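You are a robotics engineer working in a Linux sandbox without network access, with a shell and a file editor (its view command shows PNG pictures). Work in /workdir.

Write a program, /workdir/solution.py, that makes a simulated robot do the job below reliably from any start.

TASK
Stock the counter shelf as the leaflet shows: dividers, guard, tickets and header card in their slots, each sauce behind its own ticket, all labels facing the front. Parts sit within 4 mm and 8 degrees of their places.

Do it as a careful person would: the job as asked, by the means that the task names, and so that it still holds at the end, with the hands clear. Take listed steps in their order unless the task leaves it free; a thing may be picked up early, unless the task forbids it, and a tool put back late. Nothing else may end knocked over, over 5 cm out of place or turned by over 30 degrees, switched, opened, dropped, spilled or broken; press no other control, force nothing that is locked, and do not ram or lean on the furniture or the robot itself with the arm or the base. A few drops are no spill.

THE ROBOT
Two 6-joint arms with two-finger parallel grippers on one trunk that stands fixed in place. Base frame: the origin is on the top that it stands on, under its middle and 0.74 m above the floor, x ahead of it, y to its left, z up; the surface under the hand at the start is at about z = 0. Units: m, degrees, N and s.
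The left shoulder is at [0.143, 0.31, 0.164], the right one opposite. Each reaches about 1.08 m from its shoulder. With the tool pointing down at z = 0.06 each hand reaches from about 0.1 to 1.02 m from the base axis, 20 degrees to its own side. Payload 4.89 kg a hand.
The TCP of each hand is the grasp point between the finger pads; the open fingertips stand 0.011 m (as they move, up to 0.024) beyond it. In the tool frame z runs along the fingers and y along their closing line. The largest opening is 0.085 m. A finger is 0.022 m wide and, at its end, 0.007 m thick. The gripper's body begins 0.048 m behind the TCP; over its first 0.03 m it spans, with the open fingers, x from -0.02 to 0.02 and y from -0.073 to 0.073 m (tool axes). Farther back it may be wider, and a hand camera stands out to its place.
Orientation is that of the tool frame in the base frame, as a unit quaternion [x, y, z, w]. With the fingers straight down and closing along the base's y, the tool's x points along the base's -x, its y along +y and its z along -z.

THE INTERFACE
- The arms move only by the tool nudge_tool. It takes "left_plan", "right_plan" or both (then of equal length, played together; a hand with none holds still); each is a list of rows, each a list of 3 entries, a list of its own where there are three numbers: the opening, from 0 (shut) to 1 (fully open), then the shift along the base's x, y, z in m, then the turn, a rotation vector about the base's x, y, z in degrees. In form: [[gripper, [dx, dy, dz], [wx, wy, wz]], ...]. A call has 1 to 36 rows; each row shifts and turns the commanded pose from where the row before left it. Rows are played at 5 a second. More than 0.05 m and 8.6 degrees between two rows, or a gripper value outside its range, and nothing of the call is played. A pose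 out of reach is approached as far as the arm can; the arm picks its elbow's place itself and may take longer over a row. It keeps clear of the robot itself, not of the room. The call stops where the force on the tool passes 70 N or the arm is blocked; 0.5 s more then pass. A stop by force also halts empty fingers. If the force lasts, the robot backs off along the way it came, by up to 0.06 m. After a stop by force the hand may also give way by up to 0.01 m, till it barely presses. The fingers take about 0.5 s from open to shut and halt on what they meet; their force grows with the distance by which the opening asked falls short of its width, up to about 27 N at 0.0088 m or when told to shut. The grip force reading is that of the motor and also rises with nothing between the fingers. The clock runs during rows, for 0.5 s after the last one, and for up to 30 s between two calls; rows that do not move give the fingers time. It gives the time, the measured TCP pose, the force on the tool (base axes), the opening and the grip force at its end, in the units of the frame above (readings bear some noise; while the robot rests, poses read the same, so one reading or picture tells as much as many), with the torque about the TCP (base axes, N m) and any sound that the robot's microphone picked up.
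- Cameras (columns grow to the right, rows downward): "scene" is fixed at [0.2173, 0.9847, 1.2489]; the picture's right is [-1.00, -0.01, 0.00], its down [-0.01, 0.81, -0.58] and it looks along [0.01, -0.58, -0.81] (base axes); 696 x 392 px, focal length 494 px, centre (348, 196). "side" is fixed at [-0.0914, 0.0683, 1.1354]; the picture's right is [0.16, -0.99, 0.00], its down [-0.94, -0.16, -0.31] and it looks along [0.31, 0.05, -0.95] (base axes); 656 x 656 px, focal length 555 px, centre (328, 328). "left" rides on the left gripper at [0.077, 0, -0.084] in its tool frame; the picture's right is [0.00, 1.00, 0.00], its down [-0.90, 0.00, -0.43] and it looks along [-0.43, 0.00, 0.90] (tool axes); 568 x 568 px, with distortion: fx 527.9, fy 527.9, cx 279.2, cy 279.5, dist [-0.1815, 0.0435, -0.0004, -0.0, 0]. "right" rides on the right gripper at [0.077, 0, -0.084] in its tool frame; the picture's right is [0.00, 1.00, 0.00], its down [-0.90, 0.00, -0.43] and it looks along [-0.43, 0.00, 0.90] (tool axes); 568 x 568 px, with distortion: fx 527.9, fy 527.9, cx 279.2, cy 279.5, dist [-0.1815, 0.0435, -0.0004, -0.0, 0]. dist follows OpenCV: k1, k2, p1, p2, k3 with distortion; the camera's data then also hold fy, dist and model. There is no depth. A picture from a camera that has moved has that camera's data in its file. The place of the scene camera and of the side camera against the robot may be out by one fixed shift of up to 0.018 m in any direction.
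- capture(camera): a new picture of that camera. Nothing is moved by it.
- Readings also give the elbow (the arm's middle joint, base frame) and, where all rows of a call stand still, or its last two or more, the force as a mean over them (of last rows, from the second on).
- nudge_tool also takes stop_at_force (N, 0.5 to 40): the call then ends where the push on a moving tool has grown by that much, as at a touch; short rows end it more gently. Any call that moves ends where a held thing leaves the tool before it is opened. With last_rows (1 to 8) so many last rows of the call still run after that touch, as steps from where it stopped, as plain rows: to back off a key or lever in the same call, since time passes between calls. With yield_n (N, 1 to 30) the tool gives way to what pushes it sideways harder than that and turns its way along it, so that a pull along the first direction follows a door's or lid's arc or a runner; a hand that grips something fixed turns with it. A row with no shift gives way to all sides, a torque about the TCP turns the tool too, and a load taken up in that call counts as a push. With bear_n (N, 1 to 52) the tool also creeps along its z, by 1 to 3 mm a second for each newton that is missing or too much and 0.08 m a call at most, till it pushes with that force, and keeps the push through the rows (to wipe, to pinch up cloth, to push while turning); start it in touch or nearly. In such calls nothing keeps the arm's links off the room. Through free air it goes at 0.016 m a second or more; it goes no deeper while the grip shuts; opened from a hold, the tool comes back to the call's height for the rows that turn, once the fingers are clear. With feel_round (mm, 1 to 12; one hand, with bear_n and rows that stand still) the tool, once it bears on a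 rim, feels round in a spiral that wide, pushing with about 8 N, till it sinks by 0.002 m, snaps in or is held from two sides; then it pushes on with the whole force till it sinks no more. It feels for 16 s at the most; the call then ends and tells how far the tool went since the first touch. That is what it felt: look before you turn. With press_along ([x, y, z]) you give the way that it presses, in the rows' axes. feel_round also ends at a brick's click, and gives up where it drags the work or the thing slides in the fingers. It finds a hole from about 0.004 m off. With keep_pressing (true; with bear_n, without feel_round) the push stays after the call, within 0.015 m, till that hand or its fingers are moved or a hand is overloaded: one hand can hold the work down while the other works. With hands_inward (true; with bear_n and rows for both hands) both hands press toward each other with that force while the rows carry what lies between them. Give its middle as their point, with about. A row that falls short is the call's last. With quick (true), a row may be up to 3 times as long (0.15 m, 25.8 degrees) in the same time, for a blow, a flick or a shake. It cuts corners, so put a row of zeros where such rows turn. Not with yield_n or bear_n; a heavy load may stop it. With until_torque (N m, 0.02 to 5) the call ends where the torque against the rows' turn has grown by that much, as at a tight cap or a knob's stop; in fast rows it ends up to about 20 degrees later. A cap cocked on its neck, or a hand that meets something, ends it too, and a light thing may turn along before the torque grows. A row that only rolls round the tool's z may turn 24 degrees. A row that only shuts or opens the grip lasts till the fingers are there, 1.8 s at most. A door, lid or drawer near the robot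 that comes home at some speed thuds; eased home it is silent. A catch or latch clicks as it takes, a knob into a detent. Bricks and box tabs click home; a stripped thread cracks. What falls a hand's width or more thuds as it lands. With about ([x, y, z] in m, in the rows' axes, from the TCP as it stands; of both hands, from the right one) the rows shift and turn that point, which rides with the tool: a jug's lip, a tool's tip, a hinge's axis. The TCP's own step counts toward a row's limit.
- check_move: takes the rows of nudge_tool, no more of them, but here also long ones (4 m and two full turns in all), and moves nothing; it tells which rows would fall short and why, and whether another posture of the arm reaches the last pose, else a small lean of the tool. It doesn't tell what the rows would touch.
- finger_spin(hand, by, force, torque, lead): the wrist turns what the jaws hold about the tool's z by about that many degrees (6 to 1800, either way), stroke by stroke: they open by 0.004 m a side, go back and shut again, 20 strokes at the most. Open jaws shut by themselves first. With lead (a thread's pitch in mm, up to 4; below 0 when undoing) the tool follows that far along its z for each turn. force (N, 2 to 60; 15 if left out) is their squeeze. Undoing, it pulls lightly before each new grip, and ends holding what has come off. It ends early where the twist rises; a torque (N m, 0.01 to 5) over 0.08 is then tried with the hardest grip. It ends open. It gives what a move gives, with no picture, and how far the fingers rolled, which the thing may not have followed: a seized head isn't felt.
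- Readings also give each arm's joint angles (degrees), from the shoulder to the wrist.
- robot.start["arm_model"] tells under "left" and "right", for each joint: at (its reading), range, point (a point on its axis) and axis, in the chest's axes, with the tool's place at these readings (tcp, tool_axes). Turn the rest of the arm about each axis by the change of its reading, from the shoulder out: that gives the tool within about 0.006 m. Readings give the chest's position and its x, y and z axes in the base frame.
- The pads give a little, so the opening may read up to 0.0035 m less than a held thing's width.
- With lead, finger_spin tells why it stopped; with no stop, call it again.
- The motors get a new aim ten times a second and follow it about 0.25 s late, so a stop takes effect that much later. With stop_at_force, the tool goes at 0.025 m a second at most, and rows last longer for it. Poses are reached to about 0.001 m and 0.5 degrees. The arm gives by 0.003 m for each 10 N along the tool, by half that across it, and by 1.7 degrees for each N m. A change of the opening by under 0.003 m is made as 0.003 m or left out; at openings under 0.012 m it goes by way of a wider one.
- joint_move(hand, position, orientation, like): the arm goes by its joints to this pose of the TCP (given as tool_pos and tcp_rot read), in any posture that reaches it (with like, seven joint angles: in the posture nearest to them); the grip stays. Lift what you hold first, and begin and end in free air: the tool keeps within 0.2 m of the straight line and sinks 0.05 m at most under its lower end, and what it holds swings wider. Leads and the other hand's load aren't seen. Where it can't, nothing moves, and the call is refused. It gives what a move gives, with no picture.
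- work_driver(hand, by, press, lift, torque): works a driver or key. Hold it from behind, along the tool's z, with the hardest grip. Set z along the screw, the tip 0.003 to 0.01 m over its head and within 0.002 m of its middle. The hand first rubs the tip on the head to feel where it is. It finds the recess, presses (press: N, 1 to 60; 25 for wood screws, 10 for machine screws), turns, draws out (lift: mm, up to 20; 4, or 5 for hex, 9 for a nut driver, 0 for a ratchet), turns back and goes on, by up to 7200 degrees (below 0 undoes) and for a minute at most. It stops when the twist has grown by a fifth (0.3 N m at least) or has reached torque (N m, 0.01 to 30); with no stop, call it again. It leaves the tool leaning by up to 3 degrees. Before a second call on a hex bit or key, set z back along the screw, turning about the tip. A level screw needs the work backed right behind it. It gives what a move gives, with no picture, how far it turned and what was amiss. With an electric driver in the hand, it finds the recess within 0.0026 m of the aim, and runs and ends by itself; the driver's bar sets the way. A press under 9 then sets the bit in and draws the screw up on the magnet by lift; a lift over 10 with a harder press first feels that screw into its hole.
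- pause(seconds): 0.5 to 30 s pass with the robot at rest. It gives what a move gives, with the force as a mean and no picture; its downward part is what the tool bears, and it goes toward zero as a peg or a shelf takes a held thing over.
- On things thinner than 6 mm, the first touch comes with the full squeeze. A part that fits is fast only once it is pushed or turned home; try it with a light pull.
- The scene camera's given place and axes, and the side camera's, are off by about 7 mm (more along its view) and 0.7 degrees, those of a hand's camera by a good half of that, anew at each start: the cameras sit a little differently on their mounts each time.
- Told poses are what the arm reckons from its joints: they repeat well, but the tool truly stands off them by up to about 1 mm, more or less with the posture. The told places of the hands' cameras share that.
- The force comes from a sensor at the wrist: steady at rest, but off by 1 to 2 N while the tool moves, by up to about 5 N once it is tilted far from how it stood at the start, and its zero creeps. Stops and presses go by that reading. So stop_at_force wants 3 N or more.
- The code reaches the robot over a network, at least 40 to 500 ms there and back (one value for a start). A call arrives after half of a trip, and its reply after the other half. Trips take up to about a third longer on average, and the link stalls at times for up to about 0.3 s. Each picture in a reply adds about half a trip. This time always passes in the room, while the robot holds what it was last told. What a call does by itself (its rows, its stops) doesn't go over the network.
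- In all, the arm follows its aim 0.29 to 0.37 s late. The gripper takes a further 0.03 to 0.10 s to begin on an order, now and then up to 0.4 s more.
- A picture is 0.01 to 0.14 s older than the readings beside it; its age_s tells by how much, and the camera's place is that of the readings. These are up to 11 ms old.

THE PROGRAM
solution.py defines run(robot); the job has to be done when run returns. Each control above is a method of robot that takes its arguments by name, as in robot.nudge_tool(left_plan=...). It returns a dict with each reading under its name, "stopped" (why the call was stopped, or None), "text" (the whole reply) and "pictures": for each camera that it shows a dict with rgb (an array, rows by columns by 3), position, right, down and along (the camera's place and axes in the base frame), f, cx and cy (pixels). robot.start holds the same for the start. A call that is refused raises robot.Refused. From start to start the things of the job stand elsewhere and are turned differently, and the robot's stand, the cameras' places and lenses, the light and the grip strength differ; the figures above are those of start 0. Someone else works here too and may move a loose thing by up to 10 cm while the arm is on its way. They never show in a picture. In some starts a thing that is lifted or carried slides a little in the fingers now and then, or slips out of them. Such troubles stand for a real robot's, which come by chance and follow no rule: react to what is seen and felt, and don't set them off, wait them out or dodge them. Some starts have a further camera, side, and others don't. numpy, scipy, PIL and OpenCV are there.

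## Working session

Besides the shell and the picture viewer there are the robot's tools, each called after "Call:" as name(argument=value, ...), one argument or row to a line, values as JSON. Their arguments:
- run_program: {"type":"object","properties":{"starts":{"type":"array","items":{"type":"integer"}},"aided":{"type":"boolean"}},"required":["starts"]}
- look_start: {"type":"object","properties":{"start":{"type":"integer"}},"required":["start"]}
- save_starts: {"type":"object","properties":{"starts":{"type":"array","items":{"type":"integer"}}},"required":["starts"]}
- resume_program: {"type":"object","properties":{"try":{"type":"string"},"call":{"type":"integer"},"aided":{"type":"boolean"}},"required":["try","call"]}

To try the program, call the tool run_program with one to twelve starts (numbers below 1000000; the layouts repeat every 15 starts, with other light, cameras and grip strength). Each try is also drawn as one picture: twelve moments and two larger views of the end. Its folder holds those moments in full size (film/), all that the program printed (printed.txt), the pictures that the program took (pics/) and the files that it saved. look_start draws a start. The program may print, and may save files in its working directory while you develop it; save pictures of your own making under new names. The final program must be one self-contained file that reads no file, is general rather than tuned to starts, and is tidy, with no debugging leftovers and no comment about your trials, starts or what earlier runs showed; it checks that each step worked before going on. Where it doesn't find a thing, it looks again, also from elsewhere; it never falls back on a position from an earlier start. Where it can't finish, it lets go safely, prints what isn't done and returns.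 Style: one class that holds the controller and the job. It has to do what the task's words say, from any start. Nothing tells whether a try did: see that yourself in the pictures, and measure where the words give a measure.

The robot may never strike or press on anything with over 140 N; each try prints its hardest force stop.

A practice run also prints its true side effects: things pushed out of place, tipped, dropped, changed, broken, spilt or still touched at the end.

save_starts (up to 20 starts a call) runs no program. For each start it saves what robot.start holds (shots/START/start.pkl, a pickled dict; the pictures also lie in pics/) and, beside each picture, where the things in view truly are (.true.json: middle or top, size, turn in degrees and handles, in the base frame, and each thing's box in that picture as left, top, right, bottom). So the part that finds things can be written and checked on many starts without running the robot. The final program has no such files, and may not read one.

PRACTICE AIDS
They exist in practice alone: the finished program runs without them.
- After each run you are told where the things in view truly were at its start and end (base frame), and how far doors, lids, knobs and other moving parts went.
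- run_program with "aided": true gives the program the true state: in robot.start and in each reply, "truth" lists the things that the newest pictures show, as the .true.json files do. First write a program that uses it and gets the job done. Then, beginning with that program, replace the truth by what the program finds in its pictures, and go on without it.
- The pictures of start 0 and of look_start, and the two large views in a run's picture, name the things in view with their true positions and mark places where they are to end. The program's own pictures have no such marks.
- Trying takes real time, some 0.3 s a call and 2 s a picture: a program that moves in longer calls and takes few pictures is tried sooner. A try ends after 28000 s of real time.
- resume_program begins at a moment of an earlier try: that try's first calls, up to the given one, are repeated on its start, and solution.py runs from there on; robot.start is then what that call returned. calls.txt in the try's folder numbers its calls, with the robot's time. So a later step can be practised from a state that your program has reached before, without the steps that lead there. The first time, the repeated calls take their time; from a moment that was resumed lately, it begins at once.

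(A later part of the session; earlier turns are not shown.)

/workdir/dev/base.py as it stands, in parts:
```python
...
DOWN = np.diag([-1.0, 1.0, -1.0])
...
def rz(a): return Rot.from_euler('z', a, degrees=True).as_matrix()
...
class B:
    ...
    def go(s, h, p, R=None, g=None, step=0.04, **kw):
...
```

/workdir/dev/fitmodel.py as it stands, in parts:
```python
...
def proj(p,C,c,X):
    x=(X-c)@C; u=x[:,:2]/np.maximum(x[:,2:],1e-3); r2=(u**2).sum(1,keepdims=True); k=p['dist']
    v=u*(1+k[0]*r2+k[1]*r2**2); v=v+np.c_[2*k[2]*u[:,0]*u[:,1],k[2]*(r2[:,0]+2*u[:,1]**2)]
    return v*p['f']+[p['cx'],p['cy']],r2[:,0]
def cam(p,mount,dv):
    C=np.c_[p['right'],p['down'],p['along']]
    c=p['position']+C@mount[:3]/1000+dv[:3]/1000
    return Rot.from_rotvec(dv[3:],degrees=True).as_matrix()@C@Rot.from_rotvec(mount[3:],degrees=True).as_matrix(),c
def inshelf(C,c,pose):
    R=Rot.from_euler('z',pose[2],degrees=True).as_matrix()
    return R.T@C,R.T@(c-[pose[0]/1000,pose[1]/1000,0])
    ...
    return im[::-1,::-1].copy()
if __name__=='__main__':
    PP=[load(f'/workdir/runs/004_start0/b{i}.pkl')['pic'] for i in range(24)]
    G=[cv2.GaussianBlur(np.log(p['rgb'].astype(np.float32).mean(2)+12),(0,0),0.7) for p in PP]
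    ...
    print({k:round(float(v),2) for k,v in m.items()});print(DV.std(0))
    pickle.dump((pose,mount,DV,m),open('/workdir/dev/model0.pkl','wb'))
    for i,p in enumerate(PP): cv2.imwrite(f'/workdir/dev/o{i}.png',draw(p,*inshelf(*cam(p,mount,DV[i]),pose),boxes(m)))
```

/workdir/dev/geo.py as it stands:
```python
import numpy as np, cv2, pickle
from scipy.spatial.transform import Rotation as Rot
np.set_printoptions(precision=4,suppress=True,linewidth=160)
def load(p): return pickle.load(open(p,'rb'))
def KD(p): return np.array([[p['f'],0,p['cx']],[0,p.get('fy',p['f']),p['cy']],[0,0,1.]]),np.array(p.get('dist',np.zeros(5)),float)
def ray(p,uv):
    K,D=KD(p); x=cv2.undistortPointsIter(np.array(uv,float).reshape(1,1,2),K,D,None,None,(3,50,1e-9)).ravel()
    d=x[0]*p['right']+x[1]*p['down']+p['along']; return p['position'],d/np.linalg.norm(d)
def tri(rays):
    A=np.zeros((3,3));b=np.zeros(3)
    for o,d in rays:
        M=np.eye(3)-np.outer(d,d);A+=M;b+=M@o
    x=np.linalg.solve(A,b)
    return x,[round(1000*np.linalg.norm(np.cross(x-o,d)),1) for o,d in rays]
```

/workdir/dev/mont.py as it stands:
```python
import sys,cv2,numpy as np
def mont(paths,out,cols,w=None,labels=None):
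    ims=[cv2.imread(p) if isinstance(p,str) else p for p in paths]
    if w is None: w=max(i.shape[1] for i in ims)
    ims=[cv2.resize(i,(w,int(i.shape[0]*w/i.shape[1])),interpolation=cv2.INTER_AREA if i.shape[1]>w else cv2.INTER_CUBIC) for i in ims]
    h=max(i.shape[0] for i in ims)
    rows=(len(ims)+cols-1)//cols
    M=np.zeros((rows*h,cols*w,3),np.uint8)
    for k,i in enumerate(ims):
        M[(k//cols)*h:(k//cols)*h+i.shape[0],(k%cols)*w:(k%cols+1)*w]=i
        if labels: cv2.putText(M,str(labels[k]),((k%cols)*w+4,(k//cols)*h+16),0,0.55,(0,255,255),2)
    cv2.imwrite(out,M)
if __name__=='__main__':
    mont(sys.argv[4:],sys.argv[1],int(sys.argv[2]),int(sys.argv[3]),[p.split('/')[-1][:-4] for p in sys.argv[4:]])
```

View /workdir/dev/m0.png

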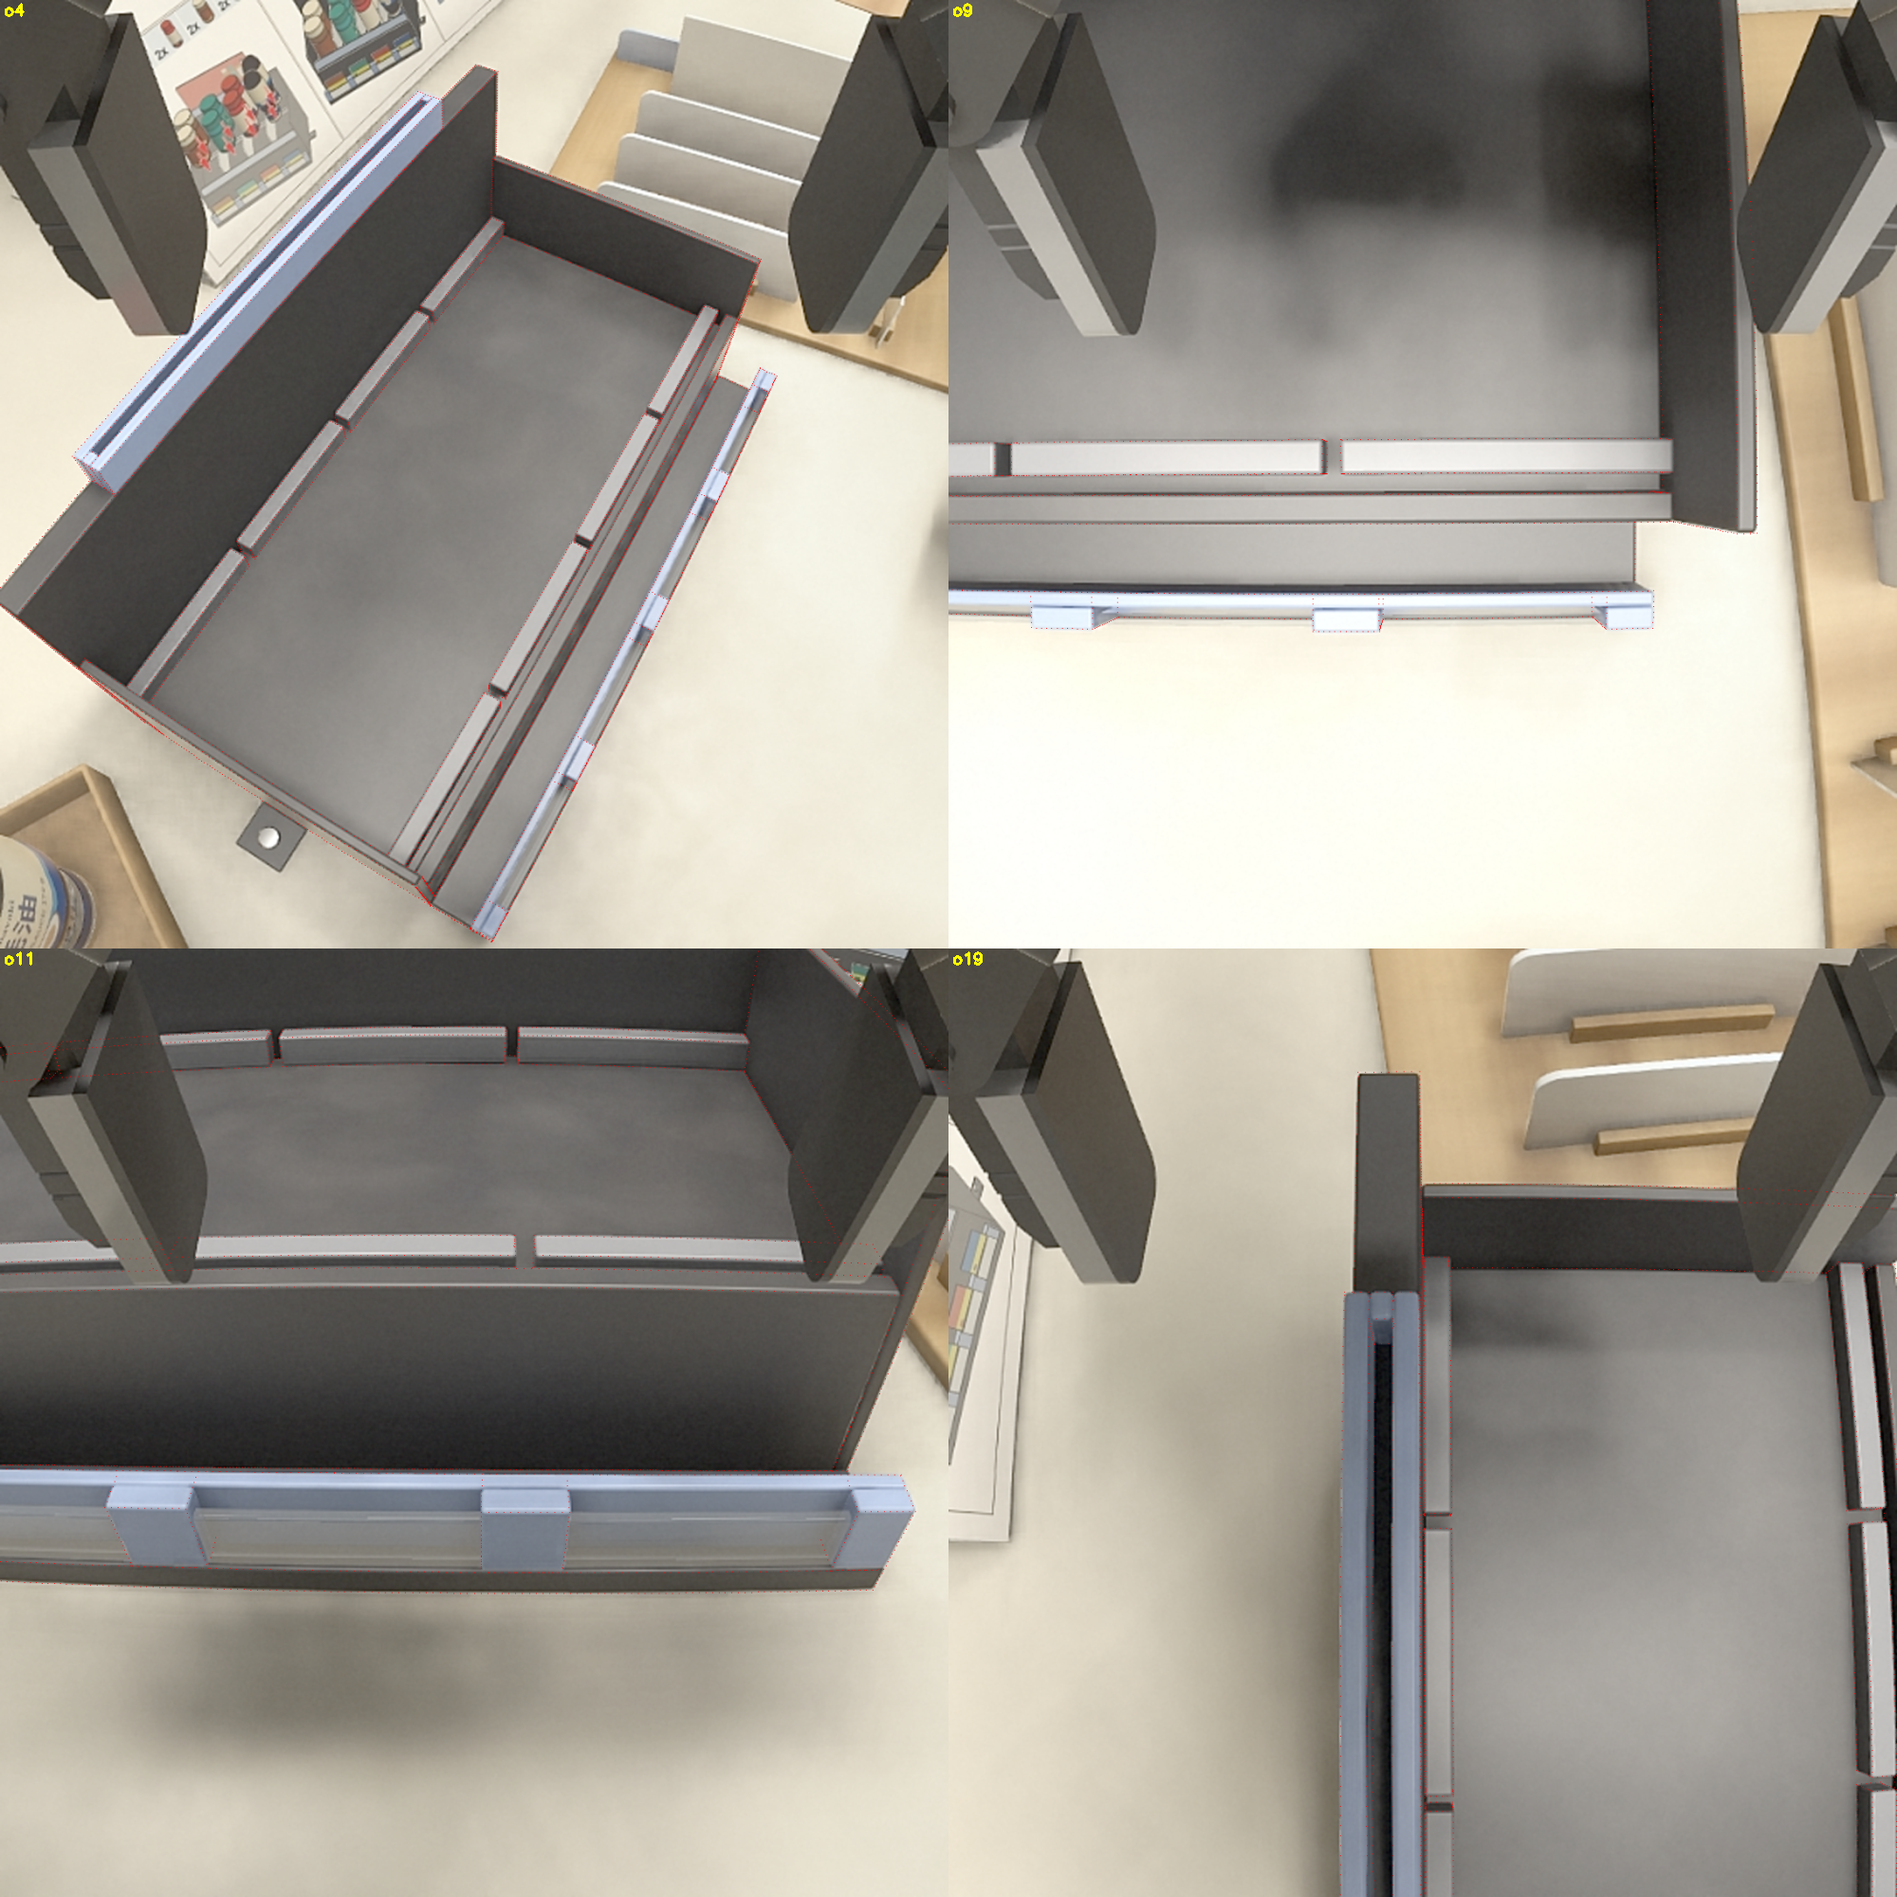

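```bash
cd /workdir; cat > dev/ortho.py <<'E'
from fitmodel import *
from mont import mont
pose,mount,DV,m=load('/workdir/dev/model0.pkl')
def ortho(i,o,eu,ev,nu,nv,res,gam=1.0):
    p=load(f'/workdir/runs/004_start0/b{i}.pkl')['pic'];C,c=inshelf(*cam(p,mount,DV[i]),pose)
    u,v=np.meshgrid(np.arange(int(nu/res))*res,np.arange(int(nv/res))*res)
    X=(np.array(o)+u[...,None]*eu+v[...,None]*ev)/1000
    uv=proj(p,C,c,X.reshape(-1,3))[0].reshape(*u.shape,2).astype(np.float32)
    im=cv2.remap(p['rgb'][...,::-1],uv[...,0],uv[...,1],cv2.INTER_CUBIC)
    im=(255*(im/255.)**gam).astype(np.uint8)
    for k in range(0,int(nv)+1):
        y=int(k/res);cv2.line(im,(0,y),(14 if k%5==0 else 6,y),(0,0,255),1)
        if k%5==0: cv2.putText(im,str(round(np.dot(np.array(o)+k*np.array(ev),np.abs(ev)))),(16,y+4),0,0.45,(0,0,255),1)
    cv2.putText(im,f'{i} cam {np.round(c*1000)}',(60,14),0,0.5,(0,0,255),1)
    return im
if __name__=='__main__':
    ims=[ortho(i,[-90,y,28],[0,-1,0],[-1,0,0],50,25,0.08,1.5) for i,y in [(10,-45),(9,-45),(8,40),(14,40),(15,-50),(16,-50),(17,40),(1,40),(2,40)]]
    ims+=[ortho(i,[-107.2,y,32],[0,-1,0],[0,0,-1],50,25,0.08,1.0) for i,y in [(11,-45),(12,40),(13,40)]]
    mont(ims,'/workdir/dev/m0.png',3)
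E
cd dev; python3 ortho.py
```

```text
(no output)
```

View /workdir/dev/m0.png

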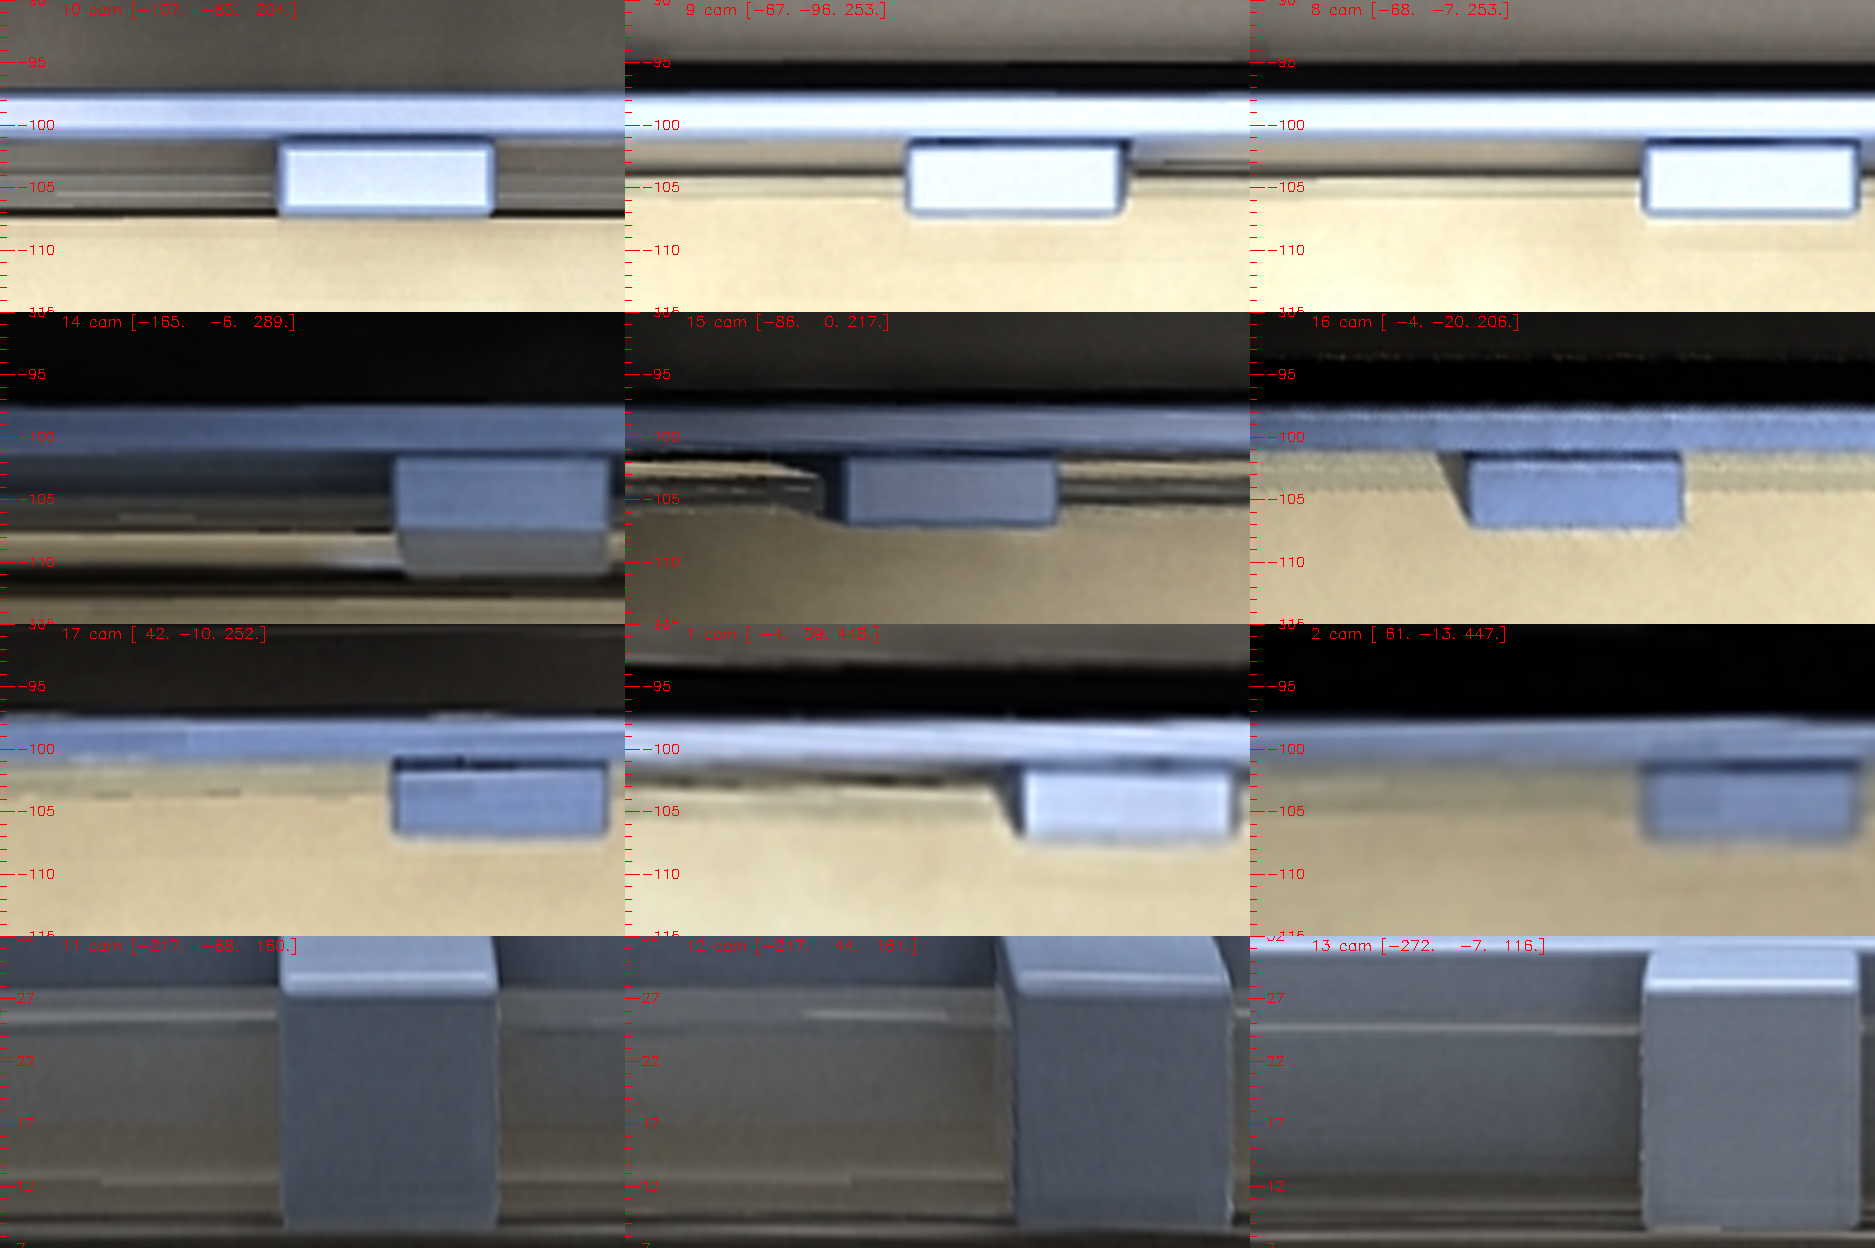

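```bash
cd /workdir; cat dev/base.py > solution.py; cat >> solution.py <<'E'
def run(robot):
    b = B(robot); h='right'
    b.go('left', [0.45, 0.5, 0.35], DOWN)
    T=np.array([0.29,0.1,0.25])
    b.go(h, T, DOWN)
    cum=np.zeros(3)
    def n(rows,tag='',**kw):
        nonlocal cum
        r=b.last=robot.nudge_tool(right_plan=[[1.0,list(map(float,np.array(d)/1000)),list(map(float,w))] for d,w in rows],**kw)
        cum=cum+np.sum([d for d,w in rows],0)
        p,R=b.pose(h)
        print(tag,'cum',cum.round(2),'meas-cum',(1000*(p-T)-cum).round(1),Rot.from_matrix(R@DOWN.T).as_rotvec(degrees=True).round(2),r[h+'_joint angles'],r[h+'_contact_force'],r['t'])
    Z=[0,0,0]
    for i in range(3): n([(Z,Z)],'zero')
    n([(Z,Z)]*10,'zero10')
    for i in range(2):
        b.last=robot.pause(seconds=1); print(b.last[h+'_tool_pos'],b.last[h+'_tcp_rot'],b.last[h+'_contact_force'])
    for i in range(8): n([([0,.3,0],Z)],'+y')
    for i in range(8): n([([0,-.3,0],Z)],'-y')
    for i in range(5): n([([.1,0,0],Z)],'+x')
    for i in range(5): n([([0,0,-2],Z)],'-z')
    for i in range(4): n([([0,0,-2],Z)]*5,'-z5')
    for i in range(4): n([([0,0,-2],Z)]*5,'-z5f',stop_at_force=8)
    for i in range(3): n([([0,0,2],Z)]*5+[(Z,Z)]*4,'+z5')
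    for i in range(5): n([(Z,[0,0,.2])],'yaw')
    for i in range(3):
        n([([0,0,30],Z)]*2,'up'); n([([0,0,-30],Z)]*2,'dn')
    for i in range(3):
        n([([0,0,30],Z)]*2+[([0,0,-30],Z)]*2,'updn')
E
```

```text
(no output)
```

Call:
run_program(
  starts=[0],
)

```text
start 0: the program ran to its end; ended at 71 s after 59 calls; force stops 0; side effects: none; picture: runs/005_start0/film.png
truly, at the start (base frame, m): shelf divider middle [0.254, -0.102, 0.032], turned 8.0 degrees; shelf divider middle [0.261, -0.15, 0.032], turned 8.0 degrees; shelf divider middle [0.267, -0.198, 0.032], turned 8.0 degrees; front guard middle [0.236, -0.302, 0.022], turned 8.0 degrees; header card middle [0.23, -0.257, 0.046], turned 8.0 degrees; peanut butter price ticket middle [0.088, -0.216, 0.028], turned -82.0 degrees; sesame paste price ticket middle [0.149, -0.208, 0.028], turned -82.0 degrees; hot pot dip price ticket middle [0.077, -0.139, 0.028], turned -82.0 degrees; oyster sauce price ticket middle [0.139, -0.13, 0.028], turned -82.0 degrees; small sesame paste jar middle [0.28, 0.579, 0.044], turned -68.0 degrees; small peanut butter jar middle [0.243, 0.51, 0.044], turned -153.0 degrees; small hot pot dip jar middle [0.207, 0.441, 0.052], turned -43.0 degrees; small peanut butter jar middle [0.349, 0.543, 0.044], turned 162.0 degrees; small sesame paste jar middle [0.312, 0.474, 0.044], turned -138.0 degrees; small hot pot dip jar middle [0.276, 0.405, 0.052], turned -103.0 degrees; small oyster sauce bottle middle [0.382, 0.437, 0.063], turned -173.0 degrees
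truly, at the end (base frame, m): shelf divider middle [0.254, -0.102, 0.032], turned 8.0 degrees; shelf divider middle [0.261, -0.15, 0.032], turned 8.0 degrees; shelf divider middle [0.267, -0.198, 0.032], turned 8.0 degrees; front guard middle [0.236, -0.302, 0.022], turned 8.0 degrees; header card middle [0.23, -0.257, 0.046], turned 8.0 degrees; peanut butter price ticket middle [0.088, -0.216, 0.028], turned -82.0 degrees; sesame paste price ticket middle [0.149, -0.208, 0.028], turned -82.0 degrees; hot pot dip price ticket middle [0.077, -0.139, 0.028], turned -82.0 degrees; oyster sauce price ticket middle [0.139, -0.13, 0.028], turned -82.0 degrees; small sesame paste jar middle [0.28, 0.579, 0.044], turned -68.0 degrees; small peanut butter jar middle [0.243, 0.51, 0.044], turned -153.0 degrees; small hot pot dip jar middle [0.207, 0.441, 0.052], turned -43.0 degrees; small peanut butter jar middle [0.349, 0.543, 0.044], turned 162.0 degrees; small sesame paste jar middle [0.312, 0.474, 0.044], turned -138.0 degrees; small hot pot dip jar middle [0.276, 0.405, 0.052], turned -103.0 degrees; small oyster sauce bottle middle [0.382, 0.437, 0.063], turned -173.0 degrees
 0.7] 47.5
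-z5f cum [  0.5  -0.  -90. ] meas-cum [ 0.1  0.1 -0.2] [-0.11  0.    0.  ] [52.5, 13.9, 0.0, 102.6, 116.4, 90.0, 52.5] [-0.3, -0.1, 0.6] 49.1
+z5 cum [  0.5  -0.  -80. ] meas-cum [-0.3 -0.4 -0.3] [-0.11  0.    0.  ] [52.5, 13.2, 0.0, 101.8, 115.0, 90.0, 52.5] [0.0, 0.2, 0.2] 51.5
+z5 cum [  0.5  -0.  -70. ] meas-cum [-0.3 -0.2 -0.2] [-0.11  0.    0.  ] [52.5, 12.7, 0.0, 100.9, 113.5, 90.0, 52.5] [0.6, 0.1, 0.0] 54.0
+z5 cum [  0.5  -0.  -60. ] meas-cum [-0.3 -0.3 -0.6] [-0.11  0.    0.  ] [52.5, 12.2, 0.0, 100.0, 112.0, 90.0, 52.5] [0.0, 0.2, -0.3] 56.4
yaw cum [  0.5  -0.  -60. ] meas-cum [-0.3 -0.3 -0.6] [-0.11  0.    0.  ] [52.5, 12.2, 0.0, 100.0, 112.0, 90.0, 52.5] [0.1, 0.2, -0.1] 57.2
yaw cum [  0.5  -0.  -60. ] meas-cum [-0.3 -0.3 -0.6] [-0.11  0.    0.57] [52.5, 12.2, 0.0, 100.0, 112.1, 90.0, 52.0] [-0.1, 0.9, -0.3] 58.1
yaw cum [  0.5  -0.  -60. ] meas-cum [-0.3 -0.3 -0.6] [-0.11  0.    0.57] [52.5, 12.2, 0.0, 100.0, 112.1, 90.0, 52.0] [-0.1, 0.6, -0.2] 58.9
yaw cum [  0.5  -0.  -60. ] meas-cum [-0.3 -0.3 -0.6] [-0.11  0.    0.57] [52.5, 12.2, 0.0, 100.0, 112.1, 90.0, 52.0] [-0.2, 0.7, -0.3] 59.8
yaw cum [  0.5  -0.  -60. ] meas-cum [-0.3 -0.3 -0.6] [-0.11  0.    1.03] [52.5, 12.2, 0.0, 100.0, 112.1, 90.0, 51.5] [-0.2, 0.6, 0.2] 60.6
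up cum [ 0.5 -0.   0. ] meas-cum [-0.3 -0.3  0.2] [0.   0.   1.03] [52.5, 9.6, 0.0, 93.8, 103.4, 90.0, 51.5] [0.0, 0.1, 0.3] 61.6
dn cum [  0.5  -0.  -60. ] meas-cum [-0.3 -0.4 -0.2] [-0.11  0.11  1.03] [52.5, 12.2, 0.0, 99.9, 112.0, 90.0, 51.5] [-0.1, 1.0, 0.7] 62.7
up cum [ 0.5 -0.   0. ] meas-cum [-0.4 -0.5  0.4] [0.   0.   1.03] [52.5, 9.6, 0.0, 93.8, 103.4, 90.0, 51.5] [0.0, 0.3, 0.3] 63.7
dn cum [  0.5  -0.  -60. ] meas-cum [-0.4 -0.5 -0.3] [-0.11  0.11  1.03] [52.5, 12.1, 0.0, 100.0, 112.0, 90.0, 51.5] [-0.2, 0.6, 0.5] 64.7
up cum [ 0.5 -0.   0. ] meas-cum [-0.5 -0.5  0. ] [0.   0.   1.03] [52.5, 9.6, 0.0, 93.9, 103.5, 90.0, 51.5] [0.3, 0.2, 0.5] 65.8
dn cum [  0.5  -0.  -60. ] meas-cum [-0.6 -0.5 -0.1] [-0.11  0.11  1.03] [52.5, 12.1, 0.0, 99.9, 111.9, 90.0, 51.5] [-0.3, -0.1, 0.6] 66.8
updn cum [  0.5  -0.  -60. ] meas-cum [-0.7 -0.5 -0.2] [-0.11  0.11  1.03] [52.5, 12.1, 0.0, 100.0, 112.0, 90.0, 51.5] [0.1, 0.4, 0.3] 68.2
updn cum [  0.5  -0.  -60. ] meas-cum [ 0.  -0.9  0.2] [-0.11  0.11  1.03] [52.4, 12.1, 0.0, 100.0, 111.9, 90.0, 51.4] [-0.2, 0.4, 0.6] 69.7
updn cum [  0.5  -0.  -60. ] meas-cum [-0.3 -0.5 -0.2] [-0.11  0.11  1.03] [52.5, 12.2, 0.0, 99.9, 112.0, 90.0, 51.4] [0.0, 0.0, 0.5] 71.1
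```

```bash
cd /workdir; cat runs/005_start0/printed.txt
```

```text
left go [0.45 0.5  0.35] err [-0.4 -0.3 -0.3] [ 0.    0.23 -0.11] F [-0.1, -0.1, 1.0] q [-31.2, -15.9, 0.0, 103.0, 87.0, 90.1, -31.3] t 1.3 []
right go [0.29 0.1  0.25] err [ 0.6 -1.5 -0.1] [0. 0. 0.] F [0.0, 0.0, 0.1] q [52.4, 9.5, 0.0, 93.9, 103.4, 90.0, 52.4] t 5.2 []
zero cum [0. 0. 0.] meas-cum [-0.5 -0.2 -0.1] [-0.11  0.    0.  ] [52.5, 9.6, 0.0, 93.8, 103.3, 90.0, 52.5] [0.1, 0.0, 0.4] 6.8
zero cum [0. 0. 0.] meas-cum [-0.4 -0.2 -0.1] [-0.11  0.    0.  ] [52.5, 9.6, 0.0, 93.8, 103.4, 90.0, 52.5] [0.1, 0.2, 0.2] 7.6
zero cum [0. 0. 0.] meas-cum [-0.4 -0.2 -0.1] [-0.11  0.    0.  ] [52.5, 9.6, 0.0, 93.8, 103.4, 90.0, 52.5] [0.2, 0.1, 0.2] 8.5
zero10 cum [0. 0. 0.] meas-cum [-0.4 -0.2 -0.1] [-0.11  0.    0.  ] [52.5, 9.6, 0.0, 93.8, 103.4, 90.0, 52.5] [-0.1, 0.1, 0.2] 11.1
[0.2896, 0.0998, 0.2499] [0.0, 1.0, -0.001, 0.0] [0.1, -0.1, -0.1]
[0.2896, 0.0998, 0.2499] [0.0, 1.0, -0.001, 0.0] [-0.1, -0.3, 0.3]
+y cum [0.  0.3 0. ] meas-cum [-0.4 -0.5 -0.1] [-0.11  0.    0.  ] [52.5, 9.6, 0.0, 93.8, 103.3, 90.0, 52.5] [0.2, 0.0, 0.2] 15.1
+y cum [0.  0.6 0. ] meas-cum [-0.4 -0.8 -0.1] [-0.11  0.    0.  ] [52.5, 9.6, 0.0, 93.8, 103.4, 90.0, 52.5] [0.0, 0.1, 0.4] 15.9
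+y cum [0.  0.9 0. ] meas-cum [-0.6 -0.3 -0.1] [-0.11  0.    0.  ] [52.6, 9.8, 0.0, 93.6, 103.3, 90.0, 52.6] [-0.3, -0.5, -0.3] 16.8
+y cum [0.  1.2 0. ] meas-cum [-0.5 -0.6 -0.1] [-0.11  0.    0.  ] [52.6, 9.7, 0.0, 93.6, 103.3, 90.0, 52.6] [-0.2, -0.5, -0.5] 17.6
+y cum [0.  1.5 0. ] meas-cum [-0.5 -0.9 -0.1] [-0.11  0.    0.  ] [52.6, 9.7, 0.0, 93.6, 103.3, 90.0, 52.6] [-0.2, -0.3, -0.2] 18.4
+y cum [0.  1.8 0. ] meas-cum [-0.5 -0.1 -0.3] [-0.11  0.    0.  ] [52.7, 9.9, 0.0, 93.5, 103.3, 90.0, 52.7] [-0.3, -0.3, 0.1] 19.3
+y cum [0.  2.1 0. ] meas-cum [-0.5 -0.4 -0.2] [-0.11  0.    0.  ] [52.7, 9.9, 0.0, 93.5, 103.3, 90.0, 52.7] [-0.4, -0.5, 0.2] 20.1
+y cum [0.  2.4 0. ] meas-cum [-0.5 -0.7 -0.2] [-0.11  0.    0.  ] [52.7, 9.9, 0.0, 93.5, 103.3, 90.0, 52.7] [-0.3, -0.4, 0.2] 20.9
-y cum [0.  2.1 0. ] meas-cum [-0.5 -0.4 -0.2] [-0.11  0.    0.  ] [52.7, 9.9, 0.0, 93.5, 103.3, 90.0, 52.7] [0.1, -0.2, 0.2] 21.8
-y cum [0.  1.8 0. ] meas-cum [-0.5 -0.1 -0.2] [-0.11  0.    0.  ] [52.7, 9.9, 0.0, 93.5, 103.3, 90.0, 52.7] [-0.1, 0.0, 0.1] 22.6
-y cum [0.  1.5 0. ] meas-cum [-0.6 -1.  -0.1] [0. 0. 0.] [52.6, 9.7, 0.0, 93.7, 103.3, 90.0, 52.6] [-0.1, -0.3, 0.4] 23.4
-y cum [0.  1.2 0. ] meas-cum [-0.7 -0.7 -0.1] [-0.11  0.    0.  ] [52.6, 9.8, 0.0, 93.6, 103.3, 90.0, 52.6] [0.0, -0.1, 0.0] 24.3
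-y cum [0.  0.9 0. ] meas-cum [-0.7 -0.4 -0.1] [-0.11  0.    0.  ] [52.6, 9.8, 0.0, 93.6, 103.3, 90.0, 52.6] [-0.1, -0.2, 0.3] 25.1
-y cum [0.  0.6 0. ] meas-cum [-0.7 -0.1 -0.1] [-0.11  0.    0.  ] [52.6, 9.8, 0.0, 93.6, 103.3, 90.0, 52.6] [0.2, -0.2, 0.2] 26.0
-y cum [0.  0.3 0. ] meas-cum [-0.4 -0.5 -0.1] [0. 0. 0.] [52.5, 9.6, 0.0, 93.8, 103.4, 90.0, 52.5] [0.3, 0.3, 0.2] 26.8
-y cum [ 0. -0.  0.] meas-cum [-0.5 -0.2 -0.2] [-0.11  0.    0.  ] [52.5, 9.6, 0.0, 93.8, 103.4, 90.0, 52.5] [0.2, 0.3, 0.0] 27.6
+x cum [ 0.1 -0.   0. ] meas-cum [-0.6 -0.2 -0.1] [-0.11  0.    0.  ] [52.5, 9.6, 0.0, 93.8, 103.4, 90.0, 52.5] [0.0, 0.0, 0.2] 28.5
+x cum [ 0.2 -0.   0. ] meas-cum [-0.7 -0.2 -0.1] [-0.11  0.    0.  ] [52.5, 9.6, 0.0, 93.8, 103.4, 90.0, 52.5] [0.1, 0.2, 0.1] 29.3
+x cum [ 0.3 -0.   0. ] meas-cum [ 0.1 -0.2  0. ] [-0.11  0.    0.  ] [52.5, 9.7, 0.0, 93.7, 103.3, 90.0, 52.4] [-0.3, 0.5, 0.3] 30.2
+x cum [ 0.4 -0.   0. ] meas-cum [-0.1 -0.2  0. ] [-0.11  0.    0.  ] [52.5, 9.7, 0.0, 93.7, 103.3, 90.0, 52.4] [-0.2, 0.4, 0.2] 31.0
+x cum [ 0.5 -0.   0. ] meas-cum [-0.2 -0.2  0. ] [-0.11  0.    0.  ] [52.5, 9.7, 0.0, 93.7, 103.3, 90.0, 52.4] [-0.2, 0.3, 0.2] 31.8
-z cum [ 0.5 -0.  -2. ] meas-cum [ 0.  -0.1 -0.2] [-0.11  0.    0.  ] [52.5, 9.8, 0.0, 94.0, 103.6, 90.0, 52.5] [-0.3, 0.3, -0.4] 32.7
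-z cum [ 0.5 -0.  -4. ] meas-cum [ 0.  -0.4 -0.2] [-0.11  0.11  0.  ] [52.5, 9.8, 0.0, 94.2, 103.9, 90.0, 52.5] [0.2, 0.1, 0.0] 33.5
-z cum [ 0.5 -0.  -6. ] meas-cum [-0.2 -0.3 -0.5] [-0.11  0.11  0.  ] [52.5, 9.9, 0.0, 94.4, 104.2, 90.0, 52.5] [0.6, 0.0, 0.4] 34.3
-z cum [ 0.5 -0.  -8. ] meas-cum [-0.2 -0.3 -0.3] [-0.11  0.    0.  ] [52.5, 10.0, 0.0, 94.6, 104.5, 90.0, 52.5] [0.3, 0.0, 0.5] 35.2
-z cum [  0.5  -0.  -10. ] meas-cum [-0.2 -0.1 -0.5] [-0.11  0.    0.  ] [52.5, 10.0, 0.0, 94.9, 104.8, 90.0, 52.5] [0.1, 0.3, 0.6] 36.0
-z5 cum [  0.5  -0.  -20. ] meas-cum [-0.1  0.  -0.9] [-0.11  0.11  0.  ] [52.5, 10.4, 0.0, 95.9, 106.3, 90.0, 52.5] [-0.3, 0.2, 0.3] 37.7
-z5 cum [  0.5  -0.  -30. ] meas-cum [ 0.  -0.1  0.1] [-0.11  0.11  0.  ] [52.5, 10.8, 0.0, 96.9, 107.6, 90.0, 52.5] [0.1, 0.2, 0.4] 39.3
-z5 cum [  0.5  -0.  -40. ] meas-cum [ 0.1 -0.8 -0.8] [-0.11  0.11  0.  ] [52.4, 11.2, 0.0, 98.1, 109.2, 90.0, 52.4] [-0.1, -0.2, 0.9] 40.9
-z5 cum [  0.5  -0.  -50. ] meas-cum [ 0.   0.1 -0.3] [0. 0. 0.] [52.5, 11.7, 0.0, 98.9, 110.6, 90.0, 52.5] [-0.4, 0.2, 0.2] 42.6
-z5f cum [  0.5  -0.  -60. ] meas-cum [ 0.  -0.1 -0.6] [-0.11  0.11  0.  ] [52.5, 12.2, 0.0, 99.9, 112.1, 90.0, 52.5] [0.1, 0.2, 0.8] 44.2
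-z5f cum [  0.5  -0.  -70. ] meas-cum [-0.3 -0.1 -0.1] [-0.11  0.    0.  ] [52.5, 12.7, 0.0, 100.8, 113.4, 90.0, 52.5] [-0.2, 0.2, 0.6] 45.8
-z5f cum [  0.5  -0.  -80. ] meas-cum [-0.2 -1.1 -0.3] [-0.11  0.11  0.  ] [52.4, 13.2, 0.0, 101.8, 114.9, 90.0, 52.4] [0.1, 0.6, 0.7] 47.5
-z5f cum [  0.5  -0.  -90. ] meas-cum [ 0.1  0.1 -0.2] [-0.11  0.    0.  ] [52.5, 13.9, 0.0, 102.6, 116.4, 90.0, 52.5] [-0.3, -0.1, 0.6] 49.1
+z5 cum [  0.5  -0.  -80. ] meas-cum [-0.3 -0.4 -0.3] [-0.11  0.    0.  ] [52.5, 13.2, 0.0, 101.8, 115.0, 90.0, 52.5] [0.0, 0.2, 0.2] 51.5
+z5 cum [  0.5  -0.  -70. ] meas-cum [-0.3 -0.2 -0.2] [-0.11  0.    0.  ] [52.5, 12.7, 0.0, 100.9, 113.5, 90.0, 52.5] [0.6, 0.1, 0.0] 54.0
+z5 cum [  0.5  -0.  -60. ] meas-cum [-0.3 -0.3 -0.6] [-0.11  0.    0.  ] [52.5, 12.2, 0.0, 100.0, 112.0, 90.0, 52.5] [0.0, 0.2, -0.3] 56.4
yaw cum [  0.5  -0.  -60. ] meas-cum [-0.3 -0.3 -0.6] [-0.11  0.    0.  ] [52.5, 12.2, 0.0, 100.0, 112.0, 90.0, 52.5] [0.1, 0.2, -0.1] 57.2
yaw cum [  0.5  -0.  -60. ] meas-cum [-0.3 -0.3 -0.6] [-0.11  0.    0.57] [52.5, 12.2, 0.0, 100.0, 112.1, 90.0, 52.0] [-0.1, 0.9, -0.3] 58.1
yaw cum [  0.5  -0.  -60. ] meas-cum [-0.3 -0.3 -0.6] [-0.11  0.    0.57] [52.5, 12.2, 0.0, 100.0, 112.1, 90.0, 52.0] [-0.1, 0.6, -0.2] 58.9
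yaw cum [  0.5  -0.  -60. ] meas-cum [-0.3 -0.3 -0.6] [-0.11  0.    0.57] [52.5, 12.2, 0.0, 100.0, 112.1, 90.0, 52.0] [-0.2, 0.7, -0.3] 59.8
yaw cum [  0.5  -0.  -60. ] meas-cum [-0.3 -0.3 -0.6] [-0.11  0.    1.03] [52.5, 12.2, 0.0, 100.0, 112.1, 90.0, 51.5] [-0.2, 0.6, 0.2] 60.6
up cum [ 0.5 -0.   0. ] meas-cum [-0.3 -0.3  0.2] [0.   0.   1.03] [52.5, 9.6, 0.0, 93.8, 103.4, 90.0, 51.5] [0.0, 0.1, 0.3] 61.6
dn cum [  0.5  -0.  -60. ] meas-cum [-0.3 -0.4 -0.2] [-0.11  0.11  1.03] [52.5, 12.2, 0.0, 99.9, 112.0, 90.0, 51.5] [-0.1, 1.0, 0.7] 62.7
up cum [ 0.5 -0.   0. ] meas-cum [-0.4 -0.5  0.4] [0.   0.   1.03] [52.5, 9.6, 0.0, 93.8, 103.4, 90.0, 51.5] [0.0, 0.3, 0.3] 63.7
dn cum [  0.5  -0.  -60. ] meas-cum [-0.4 -0.5 -0.3] [-0.11  0.11  1.03] [52.5, 12.1, 0.0, 100.0, 112.0, 90.0, 51.5] [-0.2, 0.6, 0.5] 64.7
up cum [ 0.5 -0.   0. ] meas-cum [-0.5 -0.5  0. ] [0.   0.   1.03] [52.5, 9.6, 0.0, 93.9, 103.5, 90.0, 51.5] [0.3, 0.2, 0.5] 65.8
dn cum [  0.5  -0.  -60. ] meas-cum [-0.6 -0.5 -0.1] [-0.11  0.11  1.03] [52.5, 12.1, 0.0, 99.9, 111.9, 90.0, 51.5] [-0.3, -0.1, 0.6] 66.8
updn cum [  0.5  -0.  -60. ] meas-cum [-0.7 -0.5 -0.2] [-0.11  0.11  1.03] [52.5, 12.1, 0.0, 100.0, 112.0, 90.0, 51.5] [0.1, 0.4, 0.3] 68.2
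updn cum [  0.5  -0.  -60. ] meas-cum [ 0.  -0.9  0.2] [-0.11  0.11  1.03] [52.4, 12.1, 0.0, 100.0, 111.9, 90.0, 51.4] [-0.2, 0.4, 0.6] 69.7
updn cum [  0.5  -0.  -60. ] meas-cum [-0.3 -0.5 -0.2] [-0.11  0.11  1.03] [52.5, 12.2, 0.0, 99.9, 112.0, 90.0, 51.4] [0.0, 0.0, 0.5] 71.1
```

```bash
cd /workdir; cat dev/base.py > solution.py; cat >> solution.py <<'E'
def run(robot):
    b = B(robot)
    def chk(h, wps):
        p,R=b.pose(h); rows=[]
        for q,Q in wps:
            rows.append([1.0,(np.array(q)-p).tolist(),Rot.from_matrix(Q@R.T).as_rotvec(degrees=True).tolist()]); p,R=np.array(q),Q
        try:
            r=robot.check_move(**{h+'_plan':rows}); print(h,np.round(wps[-1][0],3),r['text'].replace('\n',' | '))
            return r
        except robot.Refused as e: print('refused',e)
    b.go('left', [0.45, 0.5, 0.35], DOWN)
    r=chk('right',[([0.4,-0.3,0.1],DOWN)]); print({k:v for k,v in r.items() if k!='text'})
    for ang in (60,25,0,-25):
      for d in (0.28,0.25,0.23,0.21,0.19,0.17):
        x,y=0.06+d*np.cos(np.radians(ang)),-0.42+d*np.sin(np.radians(ang))
        for z in (0.04,0.15):
            print(ang,d,end=' ');r=chk('right',[([x+.1,y,z],rz(90)@DOWN),([x,y,z],rz(90)@DOWN)])
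    print({k:v for k,v in r.items() if k!='text'})
    for x,y in [(0.179,-0.451),(0.156,-0.371),(0.07,-0.212),(0.2,-0.438)]:
        for yaw in (90,-90):
            chk('left',[([0.35,0,0.2],rz(yaw)@DOWN),([x,y,0.12],rz(yaw)@DOWN),([x,y,0.045],rz(yaw)@DOWN)])
    b.go('right',[0.3,-0.75,0.4],rz(-60)@DOWN); b.go('right',[-0.1,-0.85,0.4],rz(-120)@DOWN); b.go('right',[-0.35,-0.7,0.4],rz(-160)@DOWN)
    for x,y in [(0.179,-0.451),(0.156,-0.371),(0.07,-0.212),(0.2,-0.438)]:
        for yaw in (90,-90):
            chk('left',[([0.35,0,0.2],rz(yaw)@DOWN),([x,y,0.12],rz(yaw)@DOWN),([x,y,0.045],rz(yaw)@DOWN)])
    robot.capture(camera='scene');robot.capture(camera='side')
E
```

```text
(no output)
```

Call:
run_program(
  starts=[6],
)

```text
start 6: the program ran to its end; ended at 42 s after 71 calls; force stops 0; side effects: none; picture: runs/006_start6/film.png
truly, at the start (base frame, m): shelf divider middle [0.328, -0.267, 0.032], turned 4.0 degrees; shelf divider middle [0.332, -0.315, 0.032], turned 4.0 degrees; shelf divider middle [0.336, -0.363, 0.032], turned 4.0 degrees; front guard middle [0.298, -0.465, 0.022], turned 4.0 degrees; header card middle [0.295, -0.42, 0.046], turned 4.0 degrees; peanut butter price ticket middle [0.156, -0.371, 0.028], turned -86.0 degrees; sesame paste price ticket middle [0.217, -0.366, 0.028], turned -86.0 degrees; hot pot dip price ticket middle [0.15, -0.293, 0.028], turned -86.0 degrees; oyster sauce price ticket middle [0.212, -0.288, 0.028], turned -86.0 degrees; small sesame paste jar middle [0.212, 0.39, 0.044], turned -25.0 degrees; small peanut butter jar middle [0.232, 0.315, 0.044], turned -110.0 degrees; small hot pot dip jar middle [0.252, 0.239, 0.052], turned 0.0 degrees; small peanut butter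 jar middle [0.288, 0.41, 0.044], turned -155.0 degrees; small sesame paste jar middle [0.307, 0.334, 0.044], turned -95.0 degrees; small hot pot dip jar middle [0.327, 0.259, 0.052], turned -60.0 degrees; small oyster sauce bottle middle [0.383, 0.354, 0.063], turned -130.0 degrees
truly, at the end (base frame, m): shelf divider middle [0.338, -0.349, 0.032], turned -6.0 degrees; shelf divider middle [0.335, -0.397, 0.032], turned -6.0 degrees; shelf divider middle [0.331, -0.445, 0.032], turned -6.0 degrees; front guard middle [0.278, -0.539, 0.022], turned -6.0 degrees; header card middle [0.281, -0.497, 0.046], turned -6.0 degrees; peanut butter price ticket middle [0.16, -0.385, 0.028], turned -96.0 degrees; sesame paste price ticket middle [0.218, -0.427, 0.028], turned -96.0 degrees; hot pot dip price ticket middle [0.165, -0.33, 0.028], turned -97.0 degrees; oyster sauce price ticket middle [0.226, -0.349, 0.028], turned -96.0 degrees; small sesame paste jar middle [0.212, 0.39, 0.044], turned -25.0 degrees; small peanut butter jar middle [0.232, 0.315, 0.044], turned -110.0 degrees; small hot pot dip jar middle [0.252, 0.239, 0.052], turned 0.0 degrees; small peanut butter jar middle [0.288, 0.41, 0.044], turned -155.0 degrees; small sesame paste jar middle [0.307, 0.334, 0.044], turned -95.0 degrees; small hot pot dip jar middle [0.327, 0.259, 0.052], turned -60.0 degrees; small oyster sauce bottle middle [0.383, 0.354, 0.063], turned -130.0 degrees
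s; no clear posture reaches the last pose from here)
left [ 0.07  -0.212  0.045] left hand would fall short: row 2, 3 (row 2: the arm would meet the other arm; short by 0.089 m and 0.0 degrees; no clear posture reaches the last pose from here)
left [ 0.07  -0.212  0.045] left hand would fall short: row 2, 3 (row 2: the arm would meet the other arm; short by 0.075 m and 0.0 degrees; no clear posture reaches the last pose from here)
left [ 0.2   -0.438  0.045] left hand would fall short: row 2, 3 (row 2: the arm would meet the other arm; short by 0.051 m and 0.0 degrees; no clear posture reaches the last pose from here)
left [ 0.2   -0.438  0.045] left hand would fall short: row 2, 3 (row 2: the arm would meet the other arm; short by 0.053 m and 0.0 degrees; no clear posture reaches the last pose from here)
right go [ 0.3  -0.75  0.4 ] err [-0.1 -0.2  0.5] [ 0.26 -0.02  0.1 ] F [0.0, 0.4, -0.1] q [-73.2, -13.7, 0.0, 94.0, 80.1, 89.9, -13.4] t 31.3 []
right go [-0.1  -0.85  0.4 ] err [-1.6  0.7  1. ] [-0.02  0.26 -0.1 ] F [0.0, -0.4, -0.6] q [-127.5, -6.7, 0.0, 88.4, 81.8, 90.2, -7.4] t 34.6 []
right go [-0.35 -0.7   0.4 ] err [ 1.  -0.1 -0.2] [ 0.04 -0.23 -0.08] F [-0.2, 0.3, 0.0] q [-161.3, -1.4, 0.0, 83.6, 82.0, 90.0, -1.1] t 37.4 []
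left [ 0.179 -0.451  0.045] left hand would fall short: row 2, 3 (row 2: the arm would meet the other arm; short by 0.083 m and 0.0 degrees; no clear posture reaches the last pose from here)
left [ 0.179 -0.451  0.045] left hand would fall short: row 2, 3 (row 2: the arm would meet the other arm; short by 0.083 m and 0.0 degrees; no clear posture reaches the last pose from here)
left [ 0.156 -0.371  0.045] left hand would fall short: row 2, 3 (row 2: the arm would meet the other arm; short by 0.036 m and 0.0 degrees; no clear posture reaches the last pose from here)
left [ 0.156 -0.371  0.045] left hand would fall short: row 2, 3 (row 2: the arm would meet the other arm; short by 0.036 m and 0.0 degrees; no clear posture reaches the last pose from here)
left [ 0.07  -0.212  0.045] every row is in reach
left [ 0.07  -0.212  0.045] every row is in reach
left [ 0.2   -0.438  0.045] left hand would fall short: row 2, 3 (row 2: the arm would meet the other arm; short by 0.051 m and 0.0 degrees; no clear posture reaches the last pose from here)
left [ 0.2   -0.438  0.045] left hand would fall short: row 2, 3 (row 2: the arm would meet the other arm; short by 0.051 m and 0.0 degrees; no clear posture reaches the last pose from here)
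```

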